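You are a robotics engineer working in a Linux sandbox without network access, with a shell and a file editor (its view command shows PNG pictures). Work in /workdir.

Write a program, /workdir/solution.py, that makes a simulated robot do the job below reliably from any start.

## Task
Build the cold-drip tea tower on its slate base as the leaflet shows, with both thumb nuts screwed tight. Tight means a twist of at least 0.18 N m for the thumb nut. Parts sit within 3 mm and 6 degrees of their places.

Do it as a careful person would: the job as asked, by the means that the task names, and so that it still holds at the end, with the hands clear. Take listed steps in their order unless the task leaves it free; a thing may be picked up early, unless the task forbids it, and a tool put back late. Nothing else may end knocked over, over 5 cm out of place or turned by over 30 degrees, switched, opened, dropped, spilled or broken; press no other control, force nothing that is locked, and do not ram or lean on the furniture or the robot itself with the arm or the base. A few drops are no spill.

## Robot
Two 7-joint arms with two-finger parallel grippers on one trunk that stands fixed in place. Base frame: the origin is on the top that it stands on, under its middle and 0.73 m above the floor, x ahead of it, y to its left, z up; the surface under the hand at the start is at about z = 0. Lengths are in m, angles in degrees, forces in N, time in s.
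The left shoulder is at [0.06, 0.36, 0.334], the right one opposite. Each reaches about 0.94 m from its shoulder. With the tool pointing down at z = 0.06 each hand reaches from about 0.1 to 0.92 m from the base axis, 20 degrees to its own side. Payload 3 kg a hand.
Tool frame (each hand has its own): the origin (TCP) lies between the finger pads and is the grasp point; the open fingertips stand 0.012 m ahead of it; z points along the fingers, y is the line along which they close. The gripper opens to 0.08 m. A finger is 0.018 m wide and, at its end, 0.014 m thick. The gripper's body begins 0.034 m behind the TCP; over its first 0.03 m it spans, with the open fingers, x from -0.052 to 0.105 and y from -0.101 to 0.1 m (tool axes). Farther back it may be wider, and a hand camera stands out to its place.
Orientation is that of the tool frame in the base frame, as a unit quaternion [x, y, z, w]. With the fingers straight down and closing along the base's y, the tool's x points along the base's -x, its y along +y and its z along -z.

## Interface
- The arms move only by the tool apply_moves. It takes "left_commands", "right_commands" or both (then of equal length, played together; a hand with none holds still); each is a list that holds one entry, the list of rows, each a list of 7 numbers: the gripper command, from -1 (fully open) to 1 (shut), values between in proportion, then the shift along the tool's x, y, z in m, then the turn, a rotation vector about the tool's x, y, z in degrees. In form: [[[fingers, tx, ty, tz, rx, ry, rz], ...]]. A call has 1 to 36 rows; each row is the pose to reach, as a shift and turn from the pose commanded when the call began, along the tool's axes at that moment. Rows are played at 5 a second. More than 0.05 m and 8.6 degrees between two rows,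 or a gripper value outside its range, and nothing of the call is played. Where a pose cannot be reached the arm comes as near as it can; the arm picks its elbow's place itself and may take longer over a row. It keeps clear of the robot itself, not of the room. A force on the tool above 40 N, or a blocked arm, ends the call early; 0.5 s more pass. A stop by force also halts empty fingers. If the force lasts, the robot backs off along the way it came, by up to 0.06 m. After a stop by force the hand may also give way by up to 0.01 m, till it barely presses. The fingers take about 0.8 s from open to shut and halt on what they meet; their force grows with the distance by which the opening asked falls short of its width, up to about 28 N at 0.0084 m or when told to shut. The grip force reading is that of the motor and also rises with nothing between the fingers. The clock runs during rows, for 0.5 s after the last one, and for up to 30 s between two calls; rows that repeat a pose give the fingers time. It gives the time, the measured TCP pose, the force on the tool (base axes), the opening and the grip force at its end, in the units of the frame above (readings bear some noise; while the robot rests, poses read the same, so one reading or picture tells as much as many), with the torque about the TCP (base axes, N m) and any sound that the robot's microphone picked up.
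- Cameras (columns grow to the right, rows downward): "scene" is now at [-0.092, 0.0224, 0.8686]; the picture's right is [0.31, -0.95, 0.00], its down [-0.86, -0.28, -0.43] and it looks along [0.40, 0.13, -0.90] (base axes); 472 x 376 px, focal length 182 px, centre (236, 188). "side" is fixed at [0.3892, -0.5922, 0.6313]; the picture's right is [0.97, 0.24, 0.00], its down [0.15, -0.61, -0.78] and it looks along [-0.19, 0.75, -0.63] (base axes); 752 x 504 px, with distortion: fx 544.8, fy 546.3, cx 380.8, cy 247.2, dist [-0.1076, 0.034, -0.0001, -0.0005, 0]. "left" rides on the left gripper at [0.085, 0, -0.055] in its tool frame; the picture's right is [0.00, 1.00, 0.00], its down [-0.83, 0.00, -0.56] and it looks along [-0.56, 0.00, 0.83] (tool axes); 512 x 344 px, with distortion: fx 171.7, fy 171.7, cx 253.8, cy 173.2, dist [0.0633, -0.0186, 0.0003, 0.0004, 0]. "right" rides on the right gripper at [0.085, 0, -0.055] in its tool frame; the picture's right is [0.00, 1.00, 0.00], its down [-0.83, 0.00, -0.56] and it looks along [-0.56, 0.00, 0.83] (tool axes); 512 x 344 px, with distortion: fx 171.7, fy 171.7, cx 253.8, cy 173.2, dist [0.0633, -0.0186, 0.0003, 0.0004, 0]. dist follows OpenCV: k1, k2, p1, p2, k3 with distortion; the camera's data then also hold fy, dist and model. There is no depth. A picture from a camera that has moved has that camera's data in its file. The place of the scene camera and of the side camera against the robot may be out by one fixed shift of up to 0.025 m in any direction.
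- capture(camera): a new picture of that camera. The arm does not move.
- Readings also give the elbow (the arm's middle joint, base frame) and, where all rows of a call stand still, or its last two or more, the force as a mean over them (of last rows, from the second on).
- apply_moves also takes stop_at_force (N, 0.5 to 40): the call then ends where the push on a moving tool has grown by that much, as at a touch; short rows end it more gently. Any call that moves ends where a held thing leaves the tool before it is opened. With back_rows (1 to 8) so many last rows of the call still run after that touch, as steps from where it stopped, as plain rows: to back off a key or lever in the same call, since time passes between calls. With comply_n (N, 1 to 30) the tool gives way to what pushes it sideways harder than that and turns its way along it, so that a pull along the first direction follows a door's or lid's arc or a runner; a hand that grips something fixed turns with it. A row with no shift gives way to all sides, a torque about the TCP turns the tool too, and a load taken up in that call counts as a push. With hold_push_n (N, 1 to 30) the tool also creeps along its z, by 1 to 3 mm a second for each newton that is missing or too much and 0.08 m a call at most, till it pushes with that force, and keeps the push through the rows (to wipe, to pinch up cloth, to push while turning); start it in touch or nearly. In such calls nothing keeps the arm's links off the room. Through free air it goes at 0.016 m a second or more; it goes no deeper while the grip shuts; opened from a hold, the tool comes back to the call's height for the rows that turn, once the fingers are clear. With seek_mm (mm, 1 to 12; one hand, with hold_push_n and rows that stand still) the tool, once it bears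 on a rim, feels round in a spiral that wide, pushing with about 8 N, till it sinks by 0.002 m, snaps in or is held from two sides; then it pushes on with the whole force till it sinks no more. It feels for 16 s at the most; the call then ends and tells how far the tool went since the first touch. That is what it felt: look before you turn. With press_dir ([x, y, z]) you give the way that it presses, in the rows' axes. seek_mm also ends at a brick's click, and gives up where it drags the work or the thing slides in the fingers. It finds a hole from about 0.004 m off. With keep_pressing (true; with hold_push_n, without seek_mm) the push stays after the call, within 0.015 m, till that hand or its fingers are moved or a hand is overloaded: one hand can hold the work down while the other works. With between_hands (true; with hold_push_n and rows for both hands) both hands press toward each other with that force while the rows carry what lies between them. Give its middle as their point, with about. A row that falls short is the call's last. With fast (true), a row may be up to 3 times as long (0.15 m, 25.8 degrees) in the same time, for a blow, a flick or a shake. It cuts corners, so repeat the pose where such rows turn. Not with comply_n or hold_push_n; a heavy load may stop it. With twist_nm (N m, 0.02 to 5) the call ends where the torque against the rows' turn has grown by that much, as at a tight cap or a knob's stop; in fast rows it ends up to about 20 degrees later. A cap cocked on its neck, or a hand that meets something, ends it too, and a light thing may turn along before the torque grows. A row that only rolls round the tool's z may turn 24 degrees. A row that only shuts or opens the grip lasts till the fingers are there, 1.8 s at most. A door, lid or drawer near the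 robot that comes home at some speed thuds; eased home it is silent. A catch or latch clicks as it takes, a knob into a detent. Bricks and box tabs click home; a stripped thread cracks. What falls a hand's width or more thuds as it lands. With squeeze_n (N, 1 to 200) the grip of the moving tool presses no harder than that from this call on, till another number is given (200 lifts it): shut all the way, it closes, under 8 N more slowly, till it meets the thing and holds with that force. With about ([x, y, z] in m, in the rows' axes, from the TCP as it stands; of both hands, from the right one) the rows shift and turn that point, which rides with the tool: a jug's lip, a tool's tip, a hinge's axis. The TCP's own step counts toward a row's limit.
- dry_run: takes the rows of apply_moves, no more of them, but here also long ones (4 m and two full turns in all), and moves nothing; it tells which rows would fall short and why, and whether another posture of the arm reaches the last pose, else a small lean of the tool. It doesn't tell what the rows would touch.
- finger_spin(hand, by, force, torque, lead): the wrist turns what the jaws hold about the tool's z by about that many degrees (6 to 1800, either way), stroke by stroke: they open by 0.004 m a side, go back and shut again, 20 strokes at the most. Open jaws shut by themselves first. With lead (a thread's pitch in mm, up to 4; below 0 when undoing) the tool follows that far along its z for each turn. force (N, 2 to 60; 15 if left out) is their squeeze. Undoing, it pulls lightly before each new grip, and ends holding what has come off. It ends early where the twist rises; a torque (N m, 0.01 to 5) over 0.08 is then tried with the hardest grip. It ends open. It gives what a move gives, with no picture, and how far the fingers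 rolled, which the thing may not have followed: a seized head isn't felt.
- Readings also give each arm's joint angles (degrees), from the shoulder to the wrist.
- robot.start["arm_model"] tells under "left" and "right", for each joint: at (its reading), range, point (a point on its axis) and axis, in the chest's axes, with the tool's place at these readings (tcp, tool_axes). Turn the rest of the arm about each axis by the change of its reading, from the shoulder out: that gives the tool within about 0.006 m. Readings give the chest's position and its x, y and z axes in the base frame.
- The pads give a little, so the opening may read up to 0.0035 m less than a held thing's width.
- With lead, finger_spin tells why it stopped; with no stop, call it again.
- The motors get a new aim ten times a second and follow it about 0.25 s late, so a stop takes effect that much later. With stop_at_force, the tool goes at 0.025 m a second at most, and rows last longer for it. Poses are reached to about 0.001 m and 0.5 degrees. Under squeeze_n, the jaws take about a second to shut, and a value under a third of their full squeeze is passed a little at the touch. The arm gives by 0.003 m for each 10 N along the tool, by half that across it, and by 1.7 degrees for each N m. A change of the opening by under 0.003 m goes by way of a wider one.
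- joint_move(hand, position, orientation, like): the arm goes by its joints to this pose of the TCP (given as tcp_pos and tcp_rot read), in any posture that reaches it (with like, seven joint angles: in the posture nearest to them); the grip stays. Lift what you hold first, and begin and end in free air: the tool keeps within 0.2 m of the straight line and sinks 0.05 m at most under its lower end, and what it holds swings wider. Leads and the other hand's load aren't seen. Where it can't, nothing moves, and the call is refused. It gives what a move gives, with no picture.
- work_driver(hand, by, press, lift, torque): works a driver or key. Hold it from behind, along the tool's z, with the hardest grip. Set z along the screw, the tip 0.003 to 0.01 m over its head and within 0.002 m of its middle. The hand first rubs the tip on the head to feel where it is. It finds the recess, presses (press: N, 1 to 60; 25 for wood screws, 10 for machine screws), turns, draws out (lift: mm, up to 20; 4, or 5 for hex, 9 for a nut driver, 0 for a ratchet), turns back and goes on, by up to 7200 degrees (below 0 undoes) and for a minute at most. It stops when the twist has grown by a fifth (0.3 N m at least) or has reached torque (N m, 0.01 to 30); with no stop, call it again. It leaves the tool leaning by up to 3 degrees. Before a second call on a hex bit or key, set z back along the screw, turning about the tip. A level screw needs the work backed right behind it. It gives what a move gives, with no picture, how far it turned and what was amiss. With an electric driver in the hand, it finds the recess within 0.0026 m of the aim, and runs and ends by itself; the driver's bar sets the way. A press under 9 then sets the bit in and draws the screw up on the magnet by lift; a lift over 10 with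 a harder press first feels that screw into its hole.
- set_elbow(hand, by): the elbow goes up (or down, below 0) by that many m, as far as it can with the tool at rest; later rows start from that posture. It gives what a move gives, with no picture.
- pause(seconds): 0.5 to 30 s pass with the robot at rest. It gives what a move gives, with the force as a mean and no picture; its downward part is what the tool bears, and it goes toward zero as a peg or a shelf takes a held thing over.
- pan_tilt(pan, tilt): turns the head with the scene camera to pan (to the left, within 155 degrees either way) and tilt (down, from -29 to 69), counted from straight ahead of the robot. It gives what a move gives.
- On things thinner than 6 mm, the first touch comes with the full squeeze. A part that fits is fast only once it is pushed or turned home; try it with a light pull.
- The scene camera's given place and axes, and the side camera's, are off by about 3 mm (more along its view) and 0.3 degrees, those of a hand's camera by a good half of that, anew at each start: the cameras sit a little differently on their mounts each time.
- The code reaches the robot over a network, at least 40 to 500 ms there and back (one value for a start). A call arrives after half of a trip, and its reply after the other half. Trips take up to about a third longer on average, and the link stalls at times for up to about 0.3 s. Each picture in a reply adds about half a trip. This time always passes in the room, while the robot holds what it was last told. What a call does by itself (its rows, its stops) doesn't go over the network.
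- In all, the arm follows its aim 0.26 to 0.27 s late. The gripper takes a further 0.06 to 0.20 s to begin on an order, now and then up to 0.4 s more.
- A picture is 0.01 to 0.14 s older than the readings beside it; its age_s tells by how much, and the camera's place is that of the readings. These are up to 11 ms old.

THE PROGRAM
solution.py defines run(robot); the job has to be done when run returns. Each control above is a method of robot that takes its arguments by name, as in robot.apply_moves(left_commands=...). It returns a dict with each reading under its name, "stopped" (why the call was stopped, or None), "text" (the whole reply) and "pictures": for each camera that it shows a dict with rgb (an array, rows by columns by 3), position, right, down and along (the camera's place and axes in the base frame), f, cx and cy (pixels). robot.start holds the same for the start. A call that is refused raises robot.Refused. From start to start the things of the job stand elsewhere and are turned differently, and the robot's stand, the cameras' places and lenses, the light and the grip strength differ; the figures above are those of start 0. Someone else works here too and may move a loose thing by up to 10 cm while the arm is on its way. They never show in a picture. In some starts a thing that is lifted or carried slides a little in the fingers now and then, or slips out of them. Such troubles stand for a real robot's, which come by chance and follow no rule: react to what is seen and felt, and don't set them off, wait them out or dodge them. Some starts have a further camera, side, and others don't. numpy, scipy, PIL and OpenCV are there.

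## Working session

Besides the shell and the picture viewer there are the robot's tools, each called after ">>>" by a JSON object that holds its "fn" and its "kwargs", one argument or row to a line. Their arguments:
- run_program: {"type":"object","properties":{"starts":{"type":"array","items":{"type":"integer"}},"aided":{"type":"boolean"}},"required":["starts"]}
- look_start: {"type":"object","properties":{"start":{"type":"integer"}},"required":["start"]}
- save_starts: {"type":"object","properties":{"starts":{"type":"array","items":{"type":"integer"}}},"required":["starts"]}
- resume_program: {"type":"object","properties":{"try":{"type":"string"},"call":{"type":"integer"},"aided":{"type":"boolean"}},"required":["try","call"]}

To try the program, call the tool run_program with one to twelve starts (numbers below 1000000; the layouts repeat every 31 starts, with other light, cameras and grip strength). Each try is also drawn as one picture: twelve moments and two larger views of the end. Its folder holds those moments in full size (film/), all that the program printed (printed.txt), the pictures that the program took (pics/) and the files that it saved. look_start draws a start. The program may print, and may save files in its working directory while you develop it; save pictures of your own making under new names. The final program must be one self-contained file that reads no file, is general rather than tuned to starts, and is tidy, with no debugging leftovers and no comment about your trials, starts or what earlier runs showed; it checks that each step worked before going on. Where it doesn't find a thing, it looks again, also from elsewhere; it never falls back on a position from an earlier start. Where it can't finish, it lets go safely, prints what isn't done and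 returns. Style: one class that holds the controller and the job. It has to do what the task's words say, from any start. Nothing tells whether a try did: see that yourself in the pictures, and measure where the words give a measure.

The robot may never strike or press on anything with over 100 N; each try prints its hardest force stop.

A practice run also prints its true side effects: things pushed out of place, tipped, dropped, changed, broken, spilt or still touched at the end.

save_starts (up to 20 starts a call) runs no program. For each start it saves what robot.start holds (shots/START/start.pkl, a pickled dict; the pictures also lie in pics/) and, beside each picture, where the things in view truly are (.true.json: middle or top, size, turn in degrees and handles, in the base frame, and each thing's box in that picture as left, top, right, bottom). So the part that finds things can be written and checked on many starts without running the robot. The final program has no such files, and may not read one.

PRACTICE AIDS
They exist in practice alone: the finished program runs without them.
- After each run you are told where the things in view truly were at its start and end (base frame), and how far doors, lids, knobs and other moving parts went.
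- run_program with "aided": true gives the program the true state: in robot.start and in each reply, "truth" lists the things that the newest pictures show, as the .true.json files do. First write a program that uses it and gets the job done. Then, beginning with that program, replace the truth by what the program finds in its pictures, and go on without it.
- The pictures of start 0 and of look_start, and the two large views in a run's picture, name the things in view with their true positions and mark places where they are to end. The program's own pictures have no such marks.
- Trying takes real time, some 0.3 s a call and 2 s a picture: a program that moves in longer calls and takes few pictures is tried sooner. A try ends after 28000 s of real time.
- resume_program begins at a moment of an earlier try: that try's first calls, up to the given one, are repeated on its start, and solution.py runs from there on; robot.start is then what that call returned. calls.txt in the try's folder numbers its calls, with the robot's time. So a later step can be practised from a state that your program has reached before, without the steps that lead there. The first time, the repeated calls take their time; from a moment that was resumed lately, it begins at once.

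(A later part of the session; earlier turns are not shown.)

```bash
cd /workdir && cat src/a_head.py src/b_shapes.py src/c_init.py src/d_motion.py
```

```text
"""Builds the cold-drip tea tower with two arms and their hand cameras."""
import cv2
import numpy as np
from scipy.spatial.transform import Rotation

HANDS = ("left", "right")
SIDE = {"left": 1.0, "right": -1.0}
SHOULDER = {hand: np.array([0.06, 0.36 * SIDE[hand], 0.334]) for hand in HANDS}
LINKS = np.array([(0, 0, 0), (0, 0, 0), (0, 0, .316), (.0825, 0, 0), (-.0825, 0, .384), (0, 0, 0), (-.088, 0, .207)])
UP = np.array([0.0, 0.0, 1.0])
ALL_ROUND = np.arange(0.0, 360, 10)

# Balls that cover the right arm, and mirrored the left: link, centre in the link's frame, radius.  Link 6 is the tool.
ARM_BALLS = (
    [(0, 0, y, 0, .066) for y in (-.065, .065)]
    + [(2, 0, 0, z, .066) for z in (-.2, -.1)]
    + [(3, 0, y, 0, .068) for y in (-.05, .05)]
    + [(4, 0, 0, z, .07) for z in (-.3, -.22)]
    + [(4, 0, y, z, r) for y, z, r in ((.04, -.14, .06), (.07, -.07, .055), (.075, 0, .062), (0, 0, .062))]
    + [(5, -.088, 0, z, .058) for z in (-.01, .035)]
    + [(6, 0, 0, -.14, .05), (6, 0, .07, -.138, .034), (6, 0, -.07, -.138, .034)]
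    + [(6, 0, y, -.098, .032) for y in np.linspace(-.075, .075, 7)]
    + [(6, 0, y, -.07, .025) for y in np.linspace(-.08, .08, 7)]
    + [(6, x, y, -.044, .01) for x in (-.011, .011) for y in np.linspace(-.092, .092, 14)]
    + [(6, x, y, z, r) for y in (-.018, .018) for x, z, r in ((-.043, -.052, .0115), (-.037, -.072, .022), (-.037, -.095, .022))]
    + [(6, .094, 0, -.068, .022), (6, .065, 0, -.085, .012), (6, .045, 0, -.096, .012)]
)
# Balls of one finger: distance from its pad, place along the tool's z, radius.
FINGER_BALLS = ((.007, .004, .008), (.009, -.006, .009), (.014, -.017, .011), (.015, -.027, .012))
# Convex pieces of one finger as its camera sees them; a corner is (half width, distance from the pad, tool z).
HAND_HULLS = (((.0095, 0, .0125), (.0095, .0145, .0125), (.0095, 0, -.007), (.0095, .0145, -.007)),
              ((.0095, .008, -.005), (.0095, .0145, -.005), (.011, .016, -.028), (.011, .027, -.026)),
              ((.011, .002, -.03), (.011, .027, -.026), (.011, 0, -.038), (.011, .027, -.038)))
PALM_EDGE = np.array([0.018, 0, -0.0365])
MOUNT_SLACK = np.array([.002, .002, .002, .003, .003, .003])
CAMERA = np.array([[0.085, 0, -0.055], [-0.56, 0, 0.83]])
# How far a fit may move a thing that stands on the table, and a little more for what the arm's readings miss.
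FLAT = np.array([.002, .002, 0, 0, 0, .02])
STEADY = np.array([0, 0, .001, .002, .002, 0])
# Where a part feels for its seat, in turn: mm along the tool's x (what its camera judges worst) and y, and a yaw in degrees.
NUDGES = np.array([(0, 0, 0), (1.1, 0, 0), (-1.1, 0, 0), (0, .5, .5), (0, -.5, -.5), (.5, -1.1, .5), (-.5, 1.1, -.5),
                   (2.2, .5, 0), (-2.2, -.5, 0), (-1, -1.2, .5), (1, 1.2, -.5), (2.2, -.9, -.5), (-2.2, .9, .5),
                   (3.3, 0, 0), (-3.3, 0, 0), (0, 2.2, 1), (0, -2.2, -1), (1.6, 2.2, 0), (-1.6, -2.2, 0),
                   (1.6, -2.2, 0), (-1.6, 2.2, 0)]) * (0.001, 0.001, 1)

# Each part in mm: radius, height, lowest place of the fingertips on it, width between the pads.
PARTS = {
    "yoke": (39, 14, 2.5, 13.5), "drip valve": (27, 40, 20, 53.5), "pillar": (13.5, 90, 78, 26),
    "leaf chamber": (29.5, 68, 44, 49), "carafe": (36, 80, 64, 47), "water globe": (36, 74, 63, 51),
    "lid": (28, 27, 13.5, 16.5), "filter": (21, 78, 66, 12.5), "thumb nut": (13.5, 21, 4.5, 26),
}
PARTS = {kind: np.array(sizes) / 1000 for kind, sizes in PARTS.items()}
# The leaflet's steps: the part, its place along the base, and the height of its foot as it enters and at rest.
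STEPS = (
    ("carafe", 0, .024, .020), ("pillar", -.07, .139, .020), ("pillar", .07, .139, .020), ("yoke", 0, .139, .110),
    ("thumb nut", -.07, .139, .131), ("thumb nut", .07, .139, .131), ("leaf chamber", 0, .124, .104),
    ("filter", 0, .172, .109), ("drip valve", 0, .172, .164), ("water globe", 0, .204, .194), ("lid", 0, .268, .261),
)
# Where things are set out on the table, and how far a fallen one can roll.
TABLE, WHOLE_TABLE = (-0.05, 0.68, -0.47, 0.66), (-0.05, 0.77, -0.59, 0.66)
# Where each camera stands to see the whole table: x, y, yaw.
SURVEY = {"left": ((.47, .42, 0), (.25, .45, 0), (.2, .1, -45), (.45, .12, -20)), "right": ((.45, -.2, 0), (.2, -.15, 45))}
LEANS = (0, 15, -15, 25, -25, -30, 35, -35, 45, 50, 55, 60)
LIFT = 0.1
# The nuts: the height of a tight one's foot, the height of the grip on it, and its thread's lead in mm.
NUT_TIGHT, NUT_GRIP, LEAD = 0.124, 0.144, 1.25

# What the cameras see of each thing: a colour and its drums, in mm.  A drum is (x, half length, half width, radius,
# foot, top); a negative radius makes it a hole.
SHAPES = {
    "base": {"grey": [(0, 99.7, 59.8, 0, 0, 20)],
             "brass": [(0, 0, 0, 36.4, 22, 23), (0, 0, 0, -33.6, 22, 23), (-70, 0, 0, 3.7, 20, 138), (70, 0, 0, 3.7, 20, 138)]},
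    "carafe": {"dark": [(0, 0, 0, 23.7, 67.8, 80)]},
    "pillar": {"wood": [(0, 0, 0, 13.3, 1.5, 8.3), (0, 0, 0, 9.6, 8.3, 82.8), (0, 0, 0, 13.3, 82.8, 89.5)]},
    "yoke": {"wood": [(0, 0, 0, 39, 0, 14), (0, 70, 0, 17, 0, 14), (0, 0, 0, -26, 0, 14)]},
    "thumb nut": {"brass": [(0, 0, 0, 9.7, 0, 5.6), (0, 0, 0, 13.4, 5.6, 18.8), (0, 0, 0, 11.6, 18.8, 20.2),
                            (0, 0, 0, 9.5, 20.2, 21.6)]},
    "leaf chamber": {"dark": [(0, 0, 0, 24.9, 65, 68)], "cork": [(0, 0, 0, 29, 20.2, 32.5)]},
    "filter": {"white": [(0, 0, 0, 20.6, 4.3, 7.8)]},
    "drip valve": {"solid": [(0, 0, 0, 20.5, 0, 9.2), (0, 0, 0, 26.9, 9.2, 40.6)]},
    "water globe": {"dark": [(0, 0, 0, 25.7, 64.2, 73.7)]},
    "lid": {"wood": [(0, 0, 0, 22, 0, 8.6), (0, 0, 0, 27.9, 8.6, 12), (0, 0, 0, 8.5, 12, 27)]},
}
# How each thing is told from the rest: the step of the search in mm, the yaws to try, and level loops of
# (colour, share of the loop that shows it, or below 0 that must not, x, half length, half width, radius, height).
SIGNS = {
    "base": (12, range(0, 180, 12), [("grey", .8, 0, 90, 50, 0, 20), ("grey", -.6, 0, 100, 60, 12, 12)]),
    "leaflet": (10, range(-12, 13, 3), [("pale", .9, -88, 0, 205, 0, 14), ("pale", -.8, -106, 0, 205, 0, 0),
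                                        ("pale", .9, -50, 0, 205, 0, 80)]),
    "carafe": (4, [0], [("dark", .8, 0, 0, 0, 22.5, 76), ("dark", -.9, 0, 0, 0, 11, 76), ("green", .3, 0, 0, 0, 23, 71),
                        ("blue", -.4, 0, 0, 0, 23, 71), ("wood", -.5, 0, 0, 0, 22.5, 76)]),
    "pillar": (5, [0], [("wood", .9, 0, 0, 0, 9, 88), ("wood", .9, 0, 0, 0, 4, 60), ("wood", .9, 0, 0, 0, 4, 30),
                        ("wood", .9, 0, 0, 0, 8, 5), ("wood", -.9, 0, 0, 0, 21, 88), ("wood", -.9, 0, 0, 0, 26, 5)]),
    "yoke": (7, range(0, 180, 12), [("wood", .9, 0, 0, 0, 32.5, 12), ("wood", -.8, 0, 0, 0, 10, 7),
                                    ("wood", .9, -62, 16, 0, 8, 12), ("wood", .9, 62, 16, 0, 8, 12),
                                    ("wood", -.6, 0, 50, 0, 52, 7)]),
    "thumb nut": (5, [0], [("brass", .9, 0, 0, 0, 3, 15), ("brass", .9, 0, 0, 0, 9.5, 15), ("brass", -.3, 0, 0, 0, 24, 12),
                           ("table", .7, 0, 0, 0, 24, 12)]),
    "leaf chamber": (4, [0], [("dark", .7, 0, 0, 0, 23.5, 66), ("cork", .5, 0, 0, 0, 27.5, 27), ("cork", -.8, 0, 0, 0, 39, 27),
                              ("wood", -.4, 0, 0, 0, 23.5, 66), ("grey", -.6, 0, 0, 0, 20, 40), ("wood", -.4, 0, 0, 0, 10, 27)]),
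    "filter": (6, [0], [("white", .8, 0, 0, 0, 15, 5), ("white", -.6, 0, 0, 0, 29, 3)]),
    "drip valve": (6, [0], [("grey", .8, 0, 0, 0, 21, 40), ("grey", .8, 0, 0, 0, 9, 40), ("grey", -.6, 0, 0, 0, 36, 38),
                            ("solid", .9, 0, 0, 0, 21, 14)]),
    "water globe": (4, [0], [("dark", .7, 0, 0, 0, 24.5, 71), ("dark", -.9, 0, 0, 0, 12, 71), ("blue", .25, 0, 0, 0, 25, 68),
                             ("green", -.6, 0, 0, 0, 25, 68), ("wood", -.5, 0, 0, 0, 24.5, 71)]),
    "lid": (6, [0], [("wood", .9, 0, 0, 0, 22, 11), ("wood", .9, 0, 0, 0, 9, 11), ("wood", -.6, 0, 0, 0, 38, 9)]),
}

# The tilts at which a fallen part comes to rest; for each, in mm, the height of its middle and the grip's place on its axis.
# A lid that is let go at its least tilt tips upright by itself.
RESTS = {
    "carafe": {90: (36, 79)}, "pillar": {90: (13.5, 88)}, "thumb nut": {90: (13.5, 17), 180: (10.5, 12)},
    "filter": {101: (14, 74)}, "water globe": {58: (36, 78)}, "leaf chamber": {76: (32, 62), 90: (29.5, 62), 180: (34, 6)},
    "drip valve": {47: (28.5, 32), 90: (27, 30), 180: (20, 14)}, "lid": {62: (27.5, 10), 142: (16, 10), 180: (13.5, 10)},
}
# How fallen parts look, by kind and tilt.  A last number tilts a loop.
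SHAPES.update({
    ("carafe", 90): {"green": [(0, 0, 0, 24, 68, 77.5)]},
    **{("leaf chamber", tilt): {"cork": SHAPES["leaf chamber"]["cork"]} for tilt in RESTS["leaf chamber"]},
    ("filter", 101): {"pale": [(0, 0, 0, 20.6, 1, 7), (0, 0, 0, 2.3, 7, 67), (0, 0, 0, 6.2, 67, 78)]},
})
SIGNS.update({
    ("carafe", 90): (5, range(0, 360, 15), [("green", .6, 33, 0, 0, 23.5, 36, 90), ("green", -.6, 12, 0, 20, 1, 36),
                                            ("dark", .4, -38, 0, 0, 29, 36, 90)]),
    ("pillar", 90): (7, range(0, 180, 12), [("wood", .9, 0, 36, 0, 4, 13), ("wood", -.5, 0, 40, 0, 22, 10),
                                            ("table", .7, 0, 40, 0, 22, 10)]),
    **{("leaf chamber", tilt): (4, range(0, 360, 12), [
        ("cork", .7, -8, 0, 0, 27.5, 30, tilt), ("cork", -.5, 20, 6, 12, 4, 40), ("wood", -1, -8, 0, 0, 27.5, 30, tilt),
        ("edge", .7, 33, 0, 0, 24, 30 + rise, tilt), ("edge", .7, -31, 0, 0, 22, 30 - rise / 2, tilt),
        ("edge", -.9, -51, 0, 18, 3, 30)]) for tilt, rise in ((76, 10), (90, 0))},
    ("leaf chamber", 180): (4, [0], [("cork", .7, 0, 0, 0, 27.5, 43), ("cork", -.8, 0, 0, 0, 39, 43), ("edge", .7, 0, 0, 0, 23, 66),
                                     ("wood", -.6, 0, 0, 0, 12, 43), ("grey", -.6, 0, 0, 0, 20, 40)]),
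    ("drip valve", 90): (6, [0], [("solid", .9, 0, 0, 0, 17, 35), ("brass", .2, 0, 0, 0, 14, 45), ("grey", .3, 0, 0, 0, 17, 40),
                                  ("solid", -.7, 0, 0, 0, 46, 27)]),
    ("filter", 101): (5, range(0, 360, 10), [("pale", .8, -33, 0, 0, 13, 20, 101), ("pale", .7, 32, 0, 0, 3, 8),
                                             ("pale", .5, 0, 22, 0, 1, 14), ("table", .8, 10, 18, 0, 15, 10),
                                             ("pale", -.4, -33, 0, 0, 32, 20)]),
    ("water globe", 58): (5, range(0, 360, 15), [("blue", .6, 26, 0, 0, 25.5, 52, 58), ("blue", -.6, -5, 0, 0, 12, 33),
                                                 ("table", .6, 0, 0, 0, 55, 30)]),
})


class TeaTower:
    def __init__(self, robot):
        self.robot = robot
        self.state = dict(robot.start)
        self.limits = np.radians(robot.start["arm_model"]["left"]["range"])
        self.order = {hand: self.pose(hand) for hand in HANDS}
        self.opening = {hand: 0.08 for hand in HANDS}
        self.load = {hand: None for hand in HANDS}
        self.mount = {hand: np.zeros(6) for hand in HANDS}
        self.leaflet = None
        self.base = None
        self.loose = []
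        self.built = []
        self.held = None
        self.barred = []
        self.decoys = []
        self.upset = set()

    # ------------------------------------------------------------------ kinematics

    @staticmethod
    def turn(axis, angle):
        """Rotation matrices about y or z, for any array of angles in radians."""
        c, s = np.cos(angle), np.sin(angle)
        o, l = np.zeros_like(c), np.ones_like(c)
        rows = (c, -s, o, s, c, o, o, o, l) if axis == "z" else (c, o, s, o, l, o, -s, o, c)
        return np.stack(rows, -1).reshape(np.shape(angle) + (3, 3))

    def attitude(self, yaw, lean=0.0):
        """The tool pointing down, turned by yaw; a positive lean raises its camera."""
        yaw, lean = np.broadcast_arrays(np.radians(yaw), np.radians(lean))
        return self.turn("z", yaw) @ self.turn("y", np.pi + lean)

    @staticmethod
    def yaw_and_lean(rot):
        return np.degrees(np.arctan2(-rot[0, 1], rot[1, 1])), np.degrees(np.arctan2(rot[2, 0], -rot[2, 2]))

    @staticmethod
    def bearing(hand, point):
        offset = np.asarray(point)[..., :2] - SHOULDER[hand][:2]
        return np.degrees(np.arctan2(offset[..., 1], offset[..., 0]))

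    def twist(self, hand, point, yaw):
        """The yaw counted from the arm's own direction, within the range of the last joint."""
        middle = -45 * SIDE[hand]
        return (yaw - self.bearing(hand, point) - middle + 180) % 360 - 180 + middle

    def frames(self, hand, joints):
        """Origins (n, 7, 3) and axes (n, 7, 3, 3) of the links for n postures."""
        origin = np.tile(SHOULDER[hand], (len(joints), 1))
        axes = np.tile(np.eye(3), (len(joints), 1, 1))
        origins, rotations = [], []
        for i, link in enumerate(LINKS):
            origin = origin + axes @ link
            axes = axes @ (self.turn("y", joints[:, i]) if i % 2 else self.turn("z", -SIDE[hand] * joints[:, i]))
            origins.append(origin)
            rotations.append(axes)
        return np.stack(origins, 1), np.stack(rotations, 1)

    def solve(self, hand, joints, points, rots, rounds):
        """The postures nearest to the given ones that reach the poses, and their room to the joint limits."""
        low, high = self.limits.T
        for _ in range(rounds + 1):
            origins, axes = self.frames(hand, joints)
            spin = -SIDE[hand] * axes[:, :, :, 2]
            spin[:, 1::2] = axes[:, 1::2, :, 1]
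            jacobian = np.concatenate([np.cross(spin, origins[:, 6:] - origins), 0.3 * spin], 2)
            error = np.hstack([points - origins[:, 6],
                               0.3 * Rotation.from_matrix(rots @ axes[:, 6].transpose(0, 2, 1)).as_rotvec()])
            for _ in range(2):
                square = jacobian.transpose(0, 2, 1) @ jacobian + 1e-5 * np.eye(6)
                step = (jacobian @ np.linalg.solve(square, error[..., None]))[..., 0]
                held = ((joints <= low) & (step < 0)) | ((joints >= high) & (step > 0))
                if not held.any():
                    break
                jacobian[held] = 0
            joints = np.clip(joints + step / np.maximum(1, np.abs(step).max(1, keepdims=True) / 0.4), low, high)
        room = np.degrees(np.minimum(joints - low, high - joints))
        room[:, 3] = np.minimum(room[:, 3], np.degrees(joints[:, 3]) - 40)
        return joints, np.where(np.linalg.norm(error, axis=1) < 0.002, room.min(1), -90.0)

    def posture(self, hand, points, yaws, leans):
        """Elbow-up postures for the poses, and their room to the joint limits in degrees."""
        seed = np.tile([0.0, 10, 0, 130, 0, 40, 0], (len(points), 1))
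        seed[:, 0] = -SIDE[hand] * self.bearing(hand, points)
        seed[:, 6] = SIDE[hand] * self.twist(hand, points, yaws)
        rots = self.attitude(yaws, leans)
        joints, room = self.solve(hand, np.radians(seed), points, rots, 14)
        for who, point, rot in self.barred:
            room[(who == hand) & (np.linalg.norm((points - point)[:, :2], axis=1) < 0.03) & ((rots * rot).sum((1, 2)) > 2.9)] = -90
        return joints, room

    # ------------------------------------------------------------------ clearance

    def balls(self, hand, joints, opening, load=None):
        """Centres (n, m, 3) and radii (m) of the balls that cover the arm and its load."""
        rows = ARM_BALLS + [(6, 0, s * (opening / 2 + y), z, r) for s in (-1, 1) for y, z, r in FINGER_BALLS]
        rows = np.vstack([np.multiply(rows, (1, 1, -SIDE[hand], 1, 1)), *((6, *ball) for ball in load or [])])
        origins, axes = self.frames(hand, joints)
        link = rows[:, 0].astype(int)
        return origins[:, link] + np.einsum("nmij,mj->nmi", axes[:, link], rows[:, 1:4]), rows[:, 4]

    @staticmethod
    def distance(points, solids):
        """Distance from points to the nearest upright solid (x, y, yaw, half x, half y, rounding, foot, top)."""
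        nearest = np.full(points.shape[:-1], np.inf)
        for x, y, yaw, half_x, half_y, rounding, foot, top in solids:
            dx, dy = points[..., 0] - x, points[..., 1] - y
            if half_x or half_y:
                c, s = np.cos(np.radians(yaw)), np.sin(np.radians(yaw))
                dx, dy = np.abs(c * dx + s * dy) - half_x, np.abs(c * dy - s * dx) - half_y
                across = np.hypot(np.maximum(dx, 0), np.maximum(dy, 0)) + np.minimum(np.maximum(dx, dy), 0) - rounding
            else:
                across = np.hypot(dx, dy) - rounding
            along = np.maximum(foot - points[..., 2], points[..., 2] - top)
            outside = np.hypot(np.maximum(across, 0), np.maximum(along, 0))
            nearest = np.minimum(nearest, outside + np.minimum(np.maximum(across, along), 0))
        return nearest

    @staticmethod
    def stand():
        """The mast and the arms' feet, with the room that the robot keeps round them."""
        solids = [(0, 0, 0, 0, 0, .055, 0, .09), (-.02, 0, 0, .09, .03, 0, .08, .11)]
        solids += [(-0.15 * (z + .075), 0, 0, 0, 0, .025 if z < .34 else .008, z, z + .05) for z in np.arange(.1, .8, .05)]
        for x, y, _ in SHOULDER.values():
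            solids += [(x, y, 0, 0, 0, .064, 0, .3), (x - .085, y, 0, .07, .095, 0, 0, .03), (x - .07, y, 0, .07, .07, 0, 0, .13),
                       (x, y, 0, 0, 0, .096, .03, .14), (x, y, 0, 0, 0, .072, 0, .06)]
        return solids

    def robot_solids(self, hand, other_joints=None):
        """The stand and the other arm, with the room that the robot keeps round it."""
        other = HANDS[hand == "left"]
        centres, radii = self.balls(other, self.joints(other)[None] if other_joints is None else other_joints, 0.08)
        return self.stand() + [(x, y, 0, 0, 0, r, z - .8 * r, z + .8 * r) for (x, y, z), r in zip(centres[0], radii + .008) if r > .032]

    def clearance(self, hand, joints, solids, opening, load=None):
        """For each posture, the gap between the moving arm and the solids, the table or its own shoulder."""
        centres, radii = self.balls(hand, joints, opening, load)
        arm, fingers = slice(len(ARM_BALLS)), slice(len(ARM_BALLS), len(ARM_BALLS) + 2 * len(FINGER_BALLS))
        gaps = self.distance(centres[:, 4:], solids) - radii[4:]
        table = centres[:, arm, 2] - radii[arm]
        own = np.linalg.norm(centres[:, 8:, None] - centres[:, None, :4], axis=3) - radii[8:, None] - radii[:4] + 0.03
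        # The robot keeps its fingers further from its stand than the rest of the hand.
        kept = 0.5 * (self.distance(centres[:, fingers], self.stand()) - radii[fingers])
        return np.hstack([gaps, table, own.min(2), kept]).min(1)

    # ------------------------------------------------------------------ moving

    def call(self, control, **arguments):
        reply = getattr(self.robot, control)(**arguments)
        self.state.update(reply)
        return reply

    def pose(self, hand):
        return np.array(self.state[hand + "_tcp_pos"]), Rotation.from_quat(self.state[hand + "_tcp_rot"]).as_matrix()

    def joints(self, hand):
        return np.radians(self.state[hand + "_joint angles"])

    def play(self, hand, poses, **options):
        """Moves the tool through the poses, one row each; returns why it was stopped, or None.

        Rows count from the pose last ordered, which the arm meets only to about a millimetre, so that pose is kept.
        """
        grip = float(np.clip(1 - self.opening[hand] / 0.04, -1, 1))
        for first in range(0, len(poses), 36):
            point, rot = self.order[hand]
            part = poses[first:first + 36]
            rows = [[grip, *(rot.T @ (p - point)).tolist(), *Rotation.from_matrix(rot.T @ r).as_rotvec(degrees=True).tolist()]
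                    for p, r in part]
            stopped = self.call("apply_moves", **{hand + "_commands": [rows]}, **options)["stopped"]
            miss = self.gap(self.pose(hand), part[-1])
            self.order[hand] = self.pose(hand) if stopped or miss > 0.0025 or "comply_n" in options else part[-1]
            self.check_grip(hand)
            if stopped or miss > 0.008:
                return stopped or "not there"
        return None

    @staticmethod
    def gap(a, b):
        """How far apart two poses are, with a turn counted as the way of a point 0.1 m off its axis."""
        return max(np.linalg.norm(a[0] - b[0]), 0.1 * Rotation.from_matrix(a[1].T @ b[1]).magnitude())

    def check_grip(self, hand):
        """Notices a part that has left the fingers."""
        if self.held and self.held["hand"] == hand:
            part = self.held["part"]
            if self.state[hand + "_gripper_force"] < 3 or self.state[hand + "_grip_width"] < self.held["plan"]["hold"][2] - 0.006:
                self.load[hand] = self.held = None
                self.lose(part, "slipped out of the fingers")

    def line(self, start, end, step):
        """Poses along a straight line, no more than step apart."""
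        turn = Rotation.from_matrix(start[1].T @ end[1]).as_rotvec()
        count = int(max(np.linalg.norm(end[0] - start[0]) / step, np.linalg.norm(turn) / 0.1) + 0.999) or 1
        return [(start[0] + (end[0] - start[0]) * t, start[1] @ Rotation.from_rotvec(turn * t).as_matrix())
                for t in np.arange(1, count + 1) / count]

    def slide(self, hand, point, rot=None, step=0.02, **options):
        end = np.array(point, float), self.order[hand][1] if rot is None else rot
        return self.play(hand, self.line(self.order[hand], end, step), **options)

    def within_reach(self, hand, way):
        """Pushes rows of (radius, bearing, height, twist, lean) out or in till the wrist can follow."""
        way = way.copy()
        twist, lean = np.radians(way[:, 3]), np.radians(way[:, 4])
        out = np.sin(lean) * np.cos(twist)
        flat = np.sqrt(1 - out ** 2)
        rise = way[:, 2] + 0.207 * np.cos(lean) + 0.088 * out * np.cos(lean) / flat - 0.334
        aside = (0.207 + 0.088 * out / flat) * np.sin(lean) * np.sin(twist)
        near, far = (np.sqrt(np.maximum(reach ** 2 - rise ** 2 - aside ** 2, 0.01)) for reach in (0.24, 0.69))
        offset = 0.207 * out - 0.088 * flat
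        way[:, 0] = np.clip(way[:, 0], near - offset, far - offset)
        return way

    def polar(self, hand, point, yaw, lean):
        radius = np.linalg.norm(point[:2] - SHOULDER[hand][:2])
        return np.array([radius, self.bearing(hand, point), point[2], self.twist(hand, point, yaw), lean])

    def sweep(self, hand, corners, step):
        """Poses along arcs round the shoulder through the corners, easing into each."""
        ways = []
        for a, b in zip(corners, corners[1:]):
            change = b - a
            length = np.linalg.norm([change[0], np.radians(change[1]) * max(a[0], b[0]), change[2]])
            angle = np.hypot(change[1] + change[3], change[4])
            if length > 1e-4 or angle > 0.1:
                count = int(1.2 * max(length / step, angle / 7.5)) + 2
                t = np.arange(1, count + 1) / count
                ways.append(a + np.outer(t - 0.19 * np.sin(2 * np.pi * t) / (2 * np.pi), change))
        way = np.vstack(ways) if ways else corners[-1][None]
        way[:-1] = self.within_reach(hand, way[:-1])
        bearing = np.radians(way[:, 1])
        points = np.column_stack([SHOULDER[hand][0] + way[:, 0] * np.cos(bearing),
                                  SHOULDER[hand][1] + way[:, 0] * np.sin(bearing), way[:, 2]])
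        return list(zip(points, self.attitude(way[:, 1] + way[:, 3], way[:, 4])))

    def follow(self, hand, joints, poses):
        """The postures that the arm is expected to pass, or None where it could not follow."""
        passed, least = [], None
        for point, rot in poses:
            joints, room = self.solve(hand, joints.reshape(1, 7), point[None], rot[None], 3)
            least = np.clip(room[0] - 3, -60, 0) if least is None else least
            if room[0] < least:
                return None
            passed.append(joints[0])
        return np.array(passed)

    def route(self, hand, point, yaw, lean, solids):
        """The lowest way over everything to the pose; failing that, the one with the widest gap."""
        start = self.polar(hand, self.order[hand][0], *self.yaw_and_lean(self.order[hand][1]))
        end = self.polar(hand, point, yaw, lean)
        step = 0.028 if self.load[hand] else 0.04
        best, widest = None, -np.inf
        heights = [z for z in np.arange(0.1, 0.5, 0.04) if z > min(start[2], end[2])]
        for radius, height in [(None, None)] + [(radius, z) for radius in (None, 0.33, 0.5, 0.62) for z in heights]:
            corners = [start, end]
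            if height is not None:
                over = np.array(corners)
                over[:, 2] = np.maximum(height, over[:, 2])
                middle = [] if radius is None else [np.array([radius, *corner[1:]]) for corner in over]
                corners = [start, *self.within_reach(hand, np.array([over[0], *middle, over[1]])), end]
            poses = [self.order[hand]]
            for pose in self.sweep(hand, corners, step):
                poses += self.line(poses[-1], pose, 0.044) if self.apart(poses[-1], pose) else [pose]
            joints = self.follow(hand, self.joints(hand), poses)
            if joints is None:
                continue
            gaps = self.clearance(hand, joints, solids, self.opening[hand], self.load[hand])
            points = np.array([p for p, _ in poses])
            away = np.minimum(np.linalg.norm(points - points[0], axis=1) * 0.3 + gaps[0],
                              np.linalg.norm(points - points[-1], axis=1) * 0.3 + gaps[-1])
            tight = gaps < np.minimum(0.025, away - 0.002)
            if not tight.any():
                return poses[1:]
            if gaps[tight].min() > max(widest, min(0.002, gaps[0] - 0.003)):
                best, widest = poses[1:], gaps[tight].min()
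        return best

    @staticmethod
    def apart(a, b):
        return np.linalg.norm(a[0] - b[0]) > 0.045 or Rotation.from_matrix(a[1].T @ b[1]).magnitude() > 0.14
```

```bash
cd /workdir && cat src/h_main.py src/z_run.py.txt; grep RUB runs/041_start114/log.txt | cut -c1-200
```

```text
    # ------------------------------------------------------------------ the nuts

    def stroke(self, hand, step):
        """The yaw from which the hand can turn furthest clockwise on a nut, and how far."""
        seat = self.seat(step[1])
        yaws = self.bearing(hand, seat) - 45 * SIDE[hand] + np.arange(130, -131, -10)
        hold = np.zeros(3), yaws - seat[2], PARTS[step[0]][3]
        merits = self.merits(hand, hold, 0, seat, (NUT_GRIP, 0.2), self.around_seat(hand, None, step))
        good = merits > np.clip(np.median(merits), 0.2, 0.9)
        bounds = np.flatnonzero(np.diff(np.r_[0, good, 0])).reshape(-1, 2)
        first, end = bounds[np.argmax(np.diff(bounds))] if len(bounds) else (0, 1)
        return yaws[first], min(yaws[first] - yaws[end - 1], 170)

    def roll(self, hand, angle, pace, goal=None, **options):
        """Turns the tool clockwise about its own axis, or back; returns why it was stopped, or None."""
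        point, rot = self.order[hand]
        shift = 0 if goal is None else goal - point
        shares = np.linspace(0, 1, int(abs(angle) / pace) + 2)[1:]
        return self.play(hand, [(point + t * shift, rot @ self.turn("z", np.radians(t * angle))) for t in shares], **options)

    def wind_back(self, hand, point, yaw):
        """Rolls the open fingers back round the nut for the next stroke."""
        self.opening[hand] = 0.04
        self.roll(hand, -((yaw - self.yaw_and_lean(self.order[hand][1])[0] + 60) % 360 - 60), 22, point)

    def tighten(self, hand, point, yaw):
        """Twists the nut with the hardest grip; returns whether the wrist felt it resist well over what is asked."""
        for twist in (0.36, 0.27):
            self.wind_back(hand, point, yaw)
            self.grip(hand, 0, squeeze_n=200)
            if abs(self.state[hand + "_grip_width"] - PARTS["thumb nut"][3]) > 0.004:
                raise RuntimeError("the fingers did not close on the thumb nut")
            stopped = self.roll(hand, 40, 2, twist_nm=twist)
            self.grip(hand, 0.04)
            self.note("tighten", twist, stopped)
            if stopped and "torque grew" in stopped:
                return True
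        return False

    def screw(self, step, last):
        """Runs a nut that sits on its rod down stroke by stroke, and tightens it."""
        strokes = {hand: self.stroke(hand, step) for hand in HANDS}
        hand = max(HANDS, key=lambda hand: strokes[hand][1] + 60 * (hand == last))
        yaw, span = strokes[hand]
        if span < 30:
            self.barred.clear()
            raise RuntimeError("there is no room to turn the thumb nut")
        self.use(hand)
        self.opening[hand] = 0.046
        self.travel(hand, np.array([*self.seat(step[1])[:2], 0.19]), yaw)
        view = self.view(hand)
        self.find_base([view])
        if not self.shows(step, [view]):
            self.confirm([])
            return
        self.settle(hand, np.array([*self.seat(step[1])[:2], 0.17]), self.attitude(yaw))
        if self.sink(hand, NUT_GRIP, 0.003):
            raise RuntimeError("the fingers met something beside the thumb nut")
        point, turned = np.array([*self.seat(step[1])[:2], NUT_GRIP]), 0
        while turned < 4000:
            reply = self.call("finger_spin", hand=hand, by=float(span), lead=LEAD, force=10, torque=0.25)
            turned += reply.get("fingers rolled", 0)
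            self.order[hand] = self.pose(hand)
            if "nothing" in str(reply["stopped"]):
                raise RuntimeError("the fingers lost the thumb nut")
            # The fingers swing round the nut's axis, so it lies about halfway between the ends of a stroke.
            point[:2] = (point[:2] + self.pose(hand)[0][:2]) / 2
            if (reply["stopped"] or turned > 2400) and self.tighten(hand, point, yaw):
                self.built[-1] = (*step[:3], NUT_TIGHT)
                self.note("turned", turned)
                self.rise(hand, 0.06)
                self.note("placed", self.view(hand))
                return
            turned += 30 * bool(reply["stopped"])
            self.wind_back(hand, point, yaw)
        raise RuntimeError("the thumb nut did not get tight")

    # ------------------------------------------------------------------ the job

    def shows(self, step, views):
        """Whether the pictures show a step's part on its seat."""
        kind, along, _, foot = step
        place = self.standing(self.seat(along), foot)
        seen, met = self.fit(SHAPES[kind], place, views, np.array([.001, .001, .002 if kind == "thumb nut" else .001, 0, 0, 0]))
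        self.note("shows", kind, met, 1000 * (seen[0] - place[0]))
        return met > 0.3 and np.linalg.norm((seen[0] - place[0])[:2]) < 0.003

    def confirm(self, views):
        """Checks that the last part is on its seat, also from other sides; if it isn't, its step is open again."""
        kind, along, _, foot = step = self.built[-1]
        if views and self.shows(step, views):
            return
        for view in self.close_views(np.array([*self.seat(along)[:2], foot + PARTS[kind][1]]), 0.13):
            self.find_base([view])
            if self.shows(step, [view]):
                return
        self.built.pop()
        self.upset.add(kind)
        raise RuntimeError(f"the {kind} is not to be seen on its seat")

    def add(self, step):
        """Takes a part to its seat, or to a handier spot on the table; returns the hand that did it."""
        kind = step[0]
        if self.missing(kind):
            # A part that has slipped and is nowhere on the table may have dropped into its seat.
            self.built.append(step)
            return self.confirm([])
        part = min((part for part in self.loose if part["kind"] == kind),
                   key=lambda part: np.linalg.norm(part["spot"][:2] - self.seat(step[1])[:2]))
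        if part["unsure"]:
            self.examine(part)
        plan = self.plan(part, step)
        if plan is None:
            part, plan = self.make_room(part)
        hand = plan["hand"]
        self.note("plan", step, part, plan)
        if not self.pick(part, plan):
            return hand
        if plan["relay"]:
            self.set_down(plan["relay"])
            return hand
        self.insert(plan, step)
        self.release(hand)
        self.forget(part)
        self.built.append(step)
        self.rise(hand, max(0.06, 0.17 - self.pose(hand)[0][2]))
        view = self.view(hand)
        self.note("placed", view)
        # The filter is hidden in the chamber, so the depth at which it was felt to rest is its check.
        if kind != "filter":
            self.confirm([view])
        return hand

    def loose_nut(self):
        return bool(self.built) and self.built[-1][0] == "thumb nut" and self.built[-1][3] > NUT_TIGHT

    def let_go(self):
        """Puts what is held back where it was taken from, and takes the open hands up."""
        if self.held:
            plan, part = self.held["plan"], self.held["part"]
            self.rise(plan["hand"], max(0.16 - self.foot(plan["hand"]), 0))
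            self.set_down(dict(plan, spot=part["spot"], tilt=part["tilt"], yaw=plan["pick_yaw"]))
            part["unsure"] = True
        for hand in HANDS:
            if self.opening[hand] == 0:
                self.release(hand)
            self.rise(hand, np.clip(0.34 - self.pose(hand)[0][2], 0, 0.12))

    def take_bearings(self):
        """Frees the hands and looks over the table; the first time, it also learns how the cameras sit."""
        self.let_go()
        self.survey()
        for hand in reversed(HANDS):
            if not self.mount[hand].any():
                self.calibrate(hand)

    def build(self):
        """Works through the leaflet's steps, and starts over from a fresh look after each setback."""
        hand, setbacks, shaken = None, [], True
        for _ in range(120):
            try:
                if shaken:
                    self.take_bearings()
                    shaken = False
                if self.loose_nut():
                    self.screw(self.built[-1], hand)
                elif len(self.built) < len(STEPS):
                    hand = self.add(STEPS[len(self.built)])
                else:
                    return
            except (RuntimeError, self.robot.Refused) as trouble:
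                print("Setback:", trouble)
                self.note("setback", trouble)
                setbacks.append(len(self.built))
                shaken = True
                if setbacks.count(len(self.built)) > 9:
                    return

    def withdraw(self):
        """Leaves with empty hands, well clear of the tower."""
        for action in (self.let_go, lambda: self.park("left"), lambda: self.park("right")):
            try:
                action()
            except (RuntimeError, self.robot.Refused) as trouble:
                print("Setback:", trouble)

    def run(self):
        try:
            self.build()
        finally:
            self.withdraw()
        undone = ["tighten the thumb nut"] * self.loose_nut() + [f"fit the {step[0]}" for step in STEPS[len(self.built):]]
        print("Not done: " + ", ".join(undone) if undone else "The tower is built and both thumb nuts are tight.")


def run(robot):
    TeaTower(robot).run()
  29  474.5 RUB [0.0, 0.0, 0.0] [7.0, 0.3, 0.3] None
  39  483.6 RUB [0.3, -1.3, 0.0] [6.6, 6.7, 6.2] stopped in row 2 (left hand): the force on the tool changed by as much as was asked; the commanded pose now lies on the row's line, as far along as th
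  46  490.0 RUB [0.9, 0.4, 0.0] [2.2, 2.2, 0.7] -
  56  500.1 RUB [-0.5, 0.6, 0.0] [8.9, 8.8, 8.8] stopped in row 8 (left hand): the force on the tool changed by as much as was asked; the commanded pose now lies on the row's line, as far along as th
  65  515.3 RUB [0.4, 0.3, 0.0] [4.7, 2.3, 2.3] None
  73  523.0 RUB [0.0, 0.5, 0.0] [2.7, 2.7, 2.4] -
  82  537.8 RUB [-0.7, -0.2, 0.0] [9.2, 5.7, 2.9] None
  91  547.0 RUB [-0.5, 0.6, 0.0] [7.0, 5.1, 2.4] stopped in row 7 (left hand): the force on the tool changed by as much as was asked; the commanded pose now lies on the row's line, as far along as th
```

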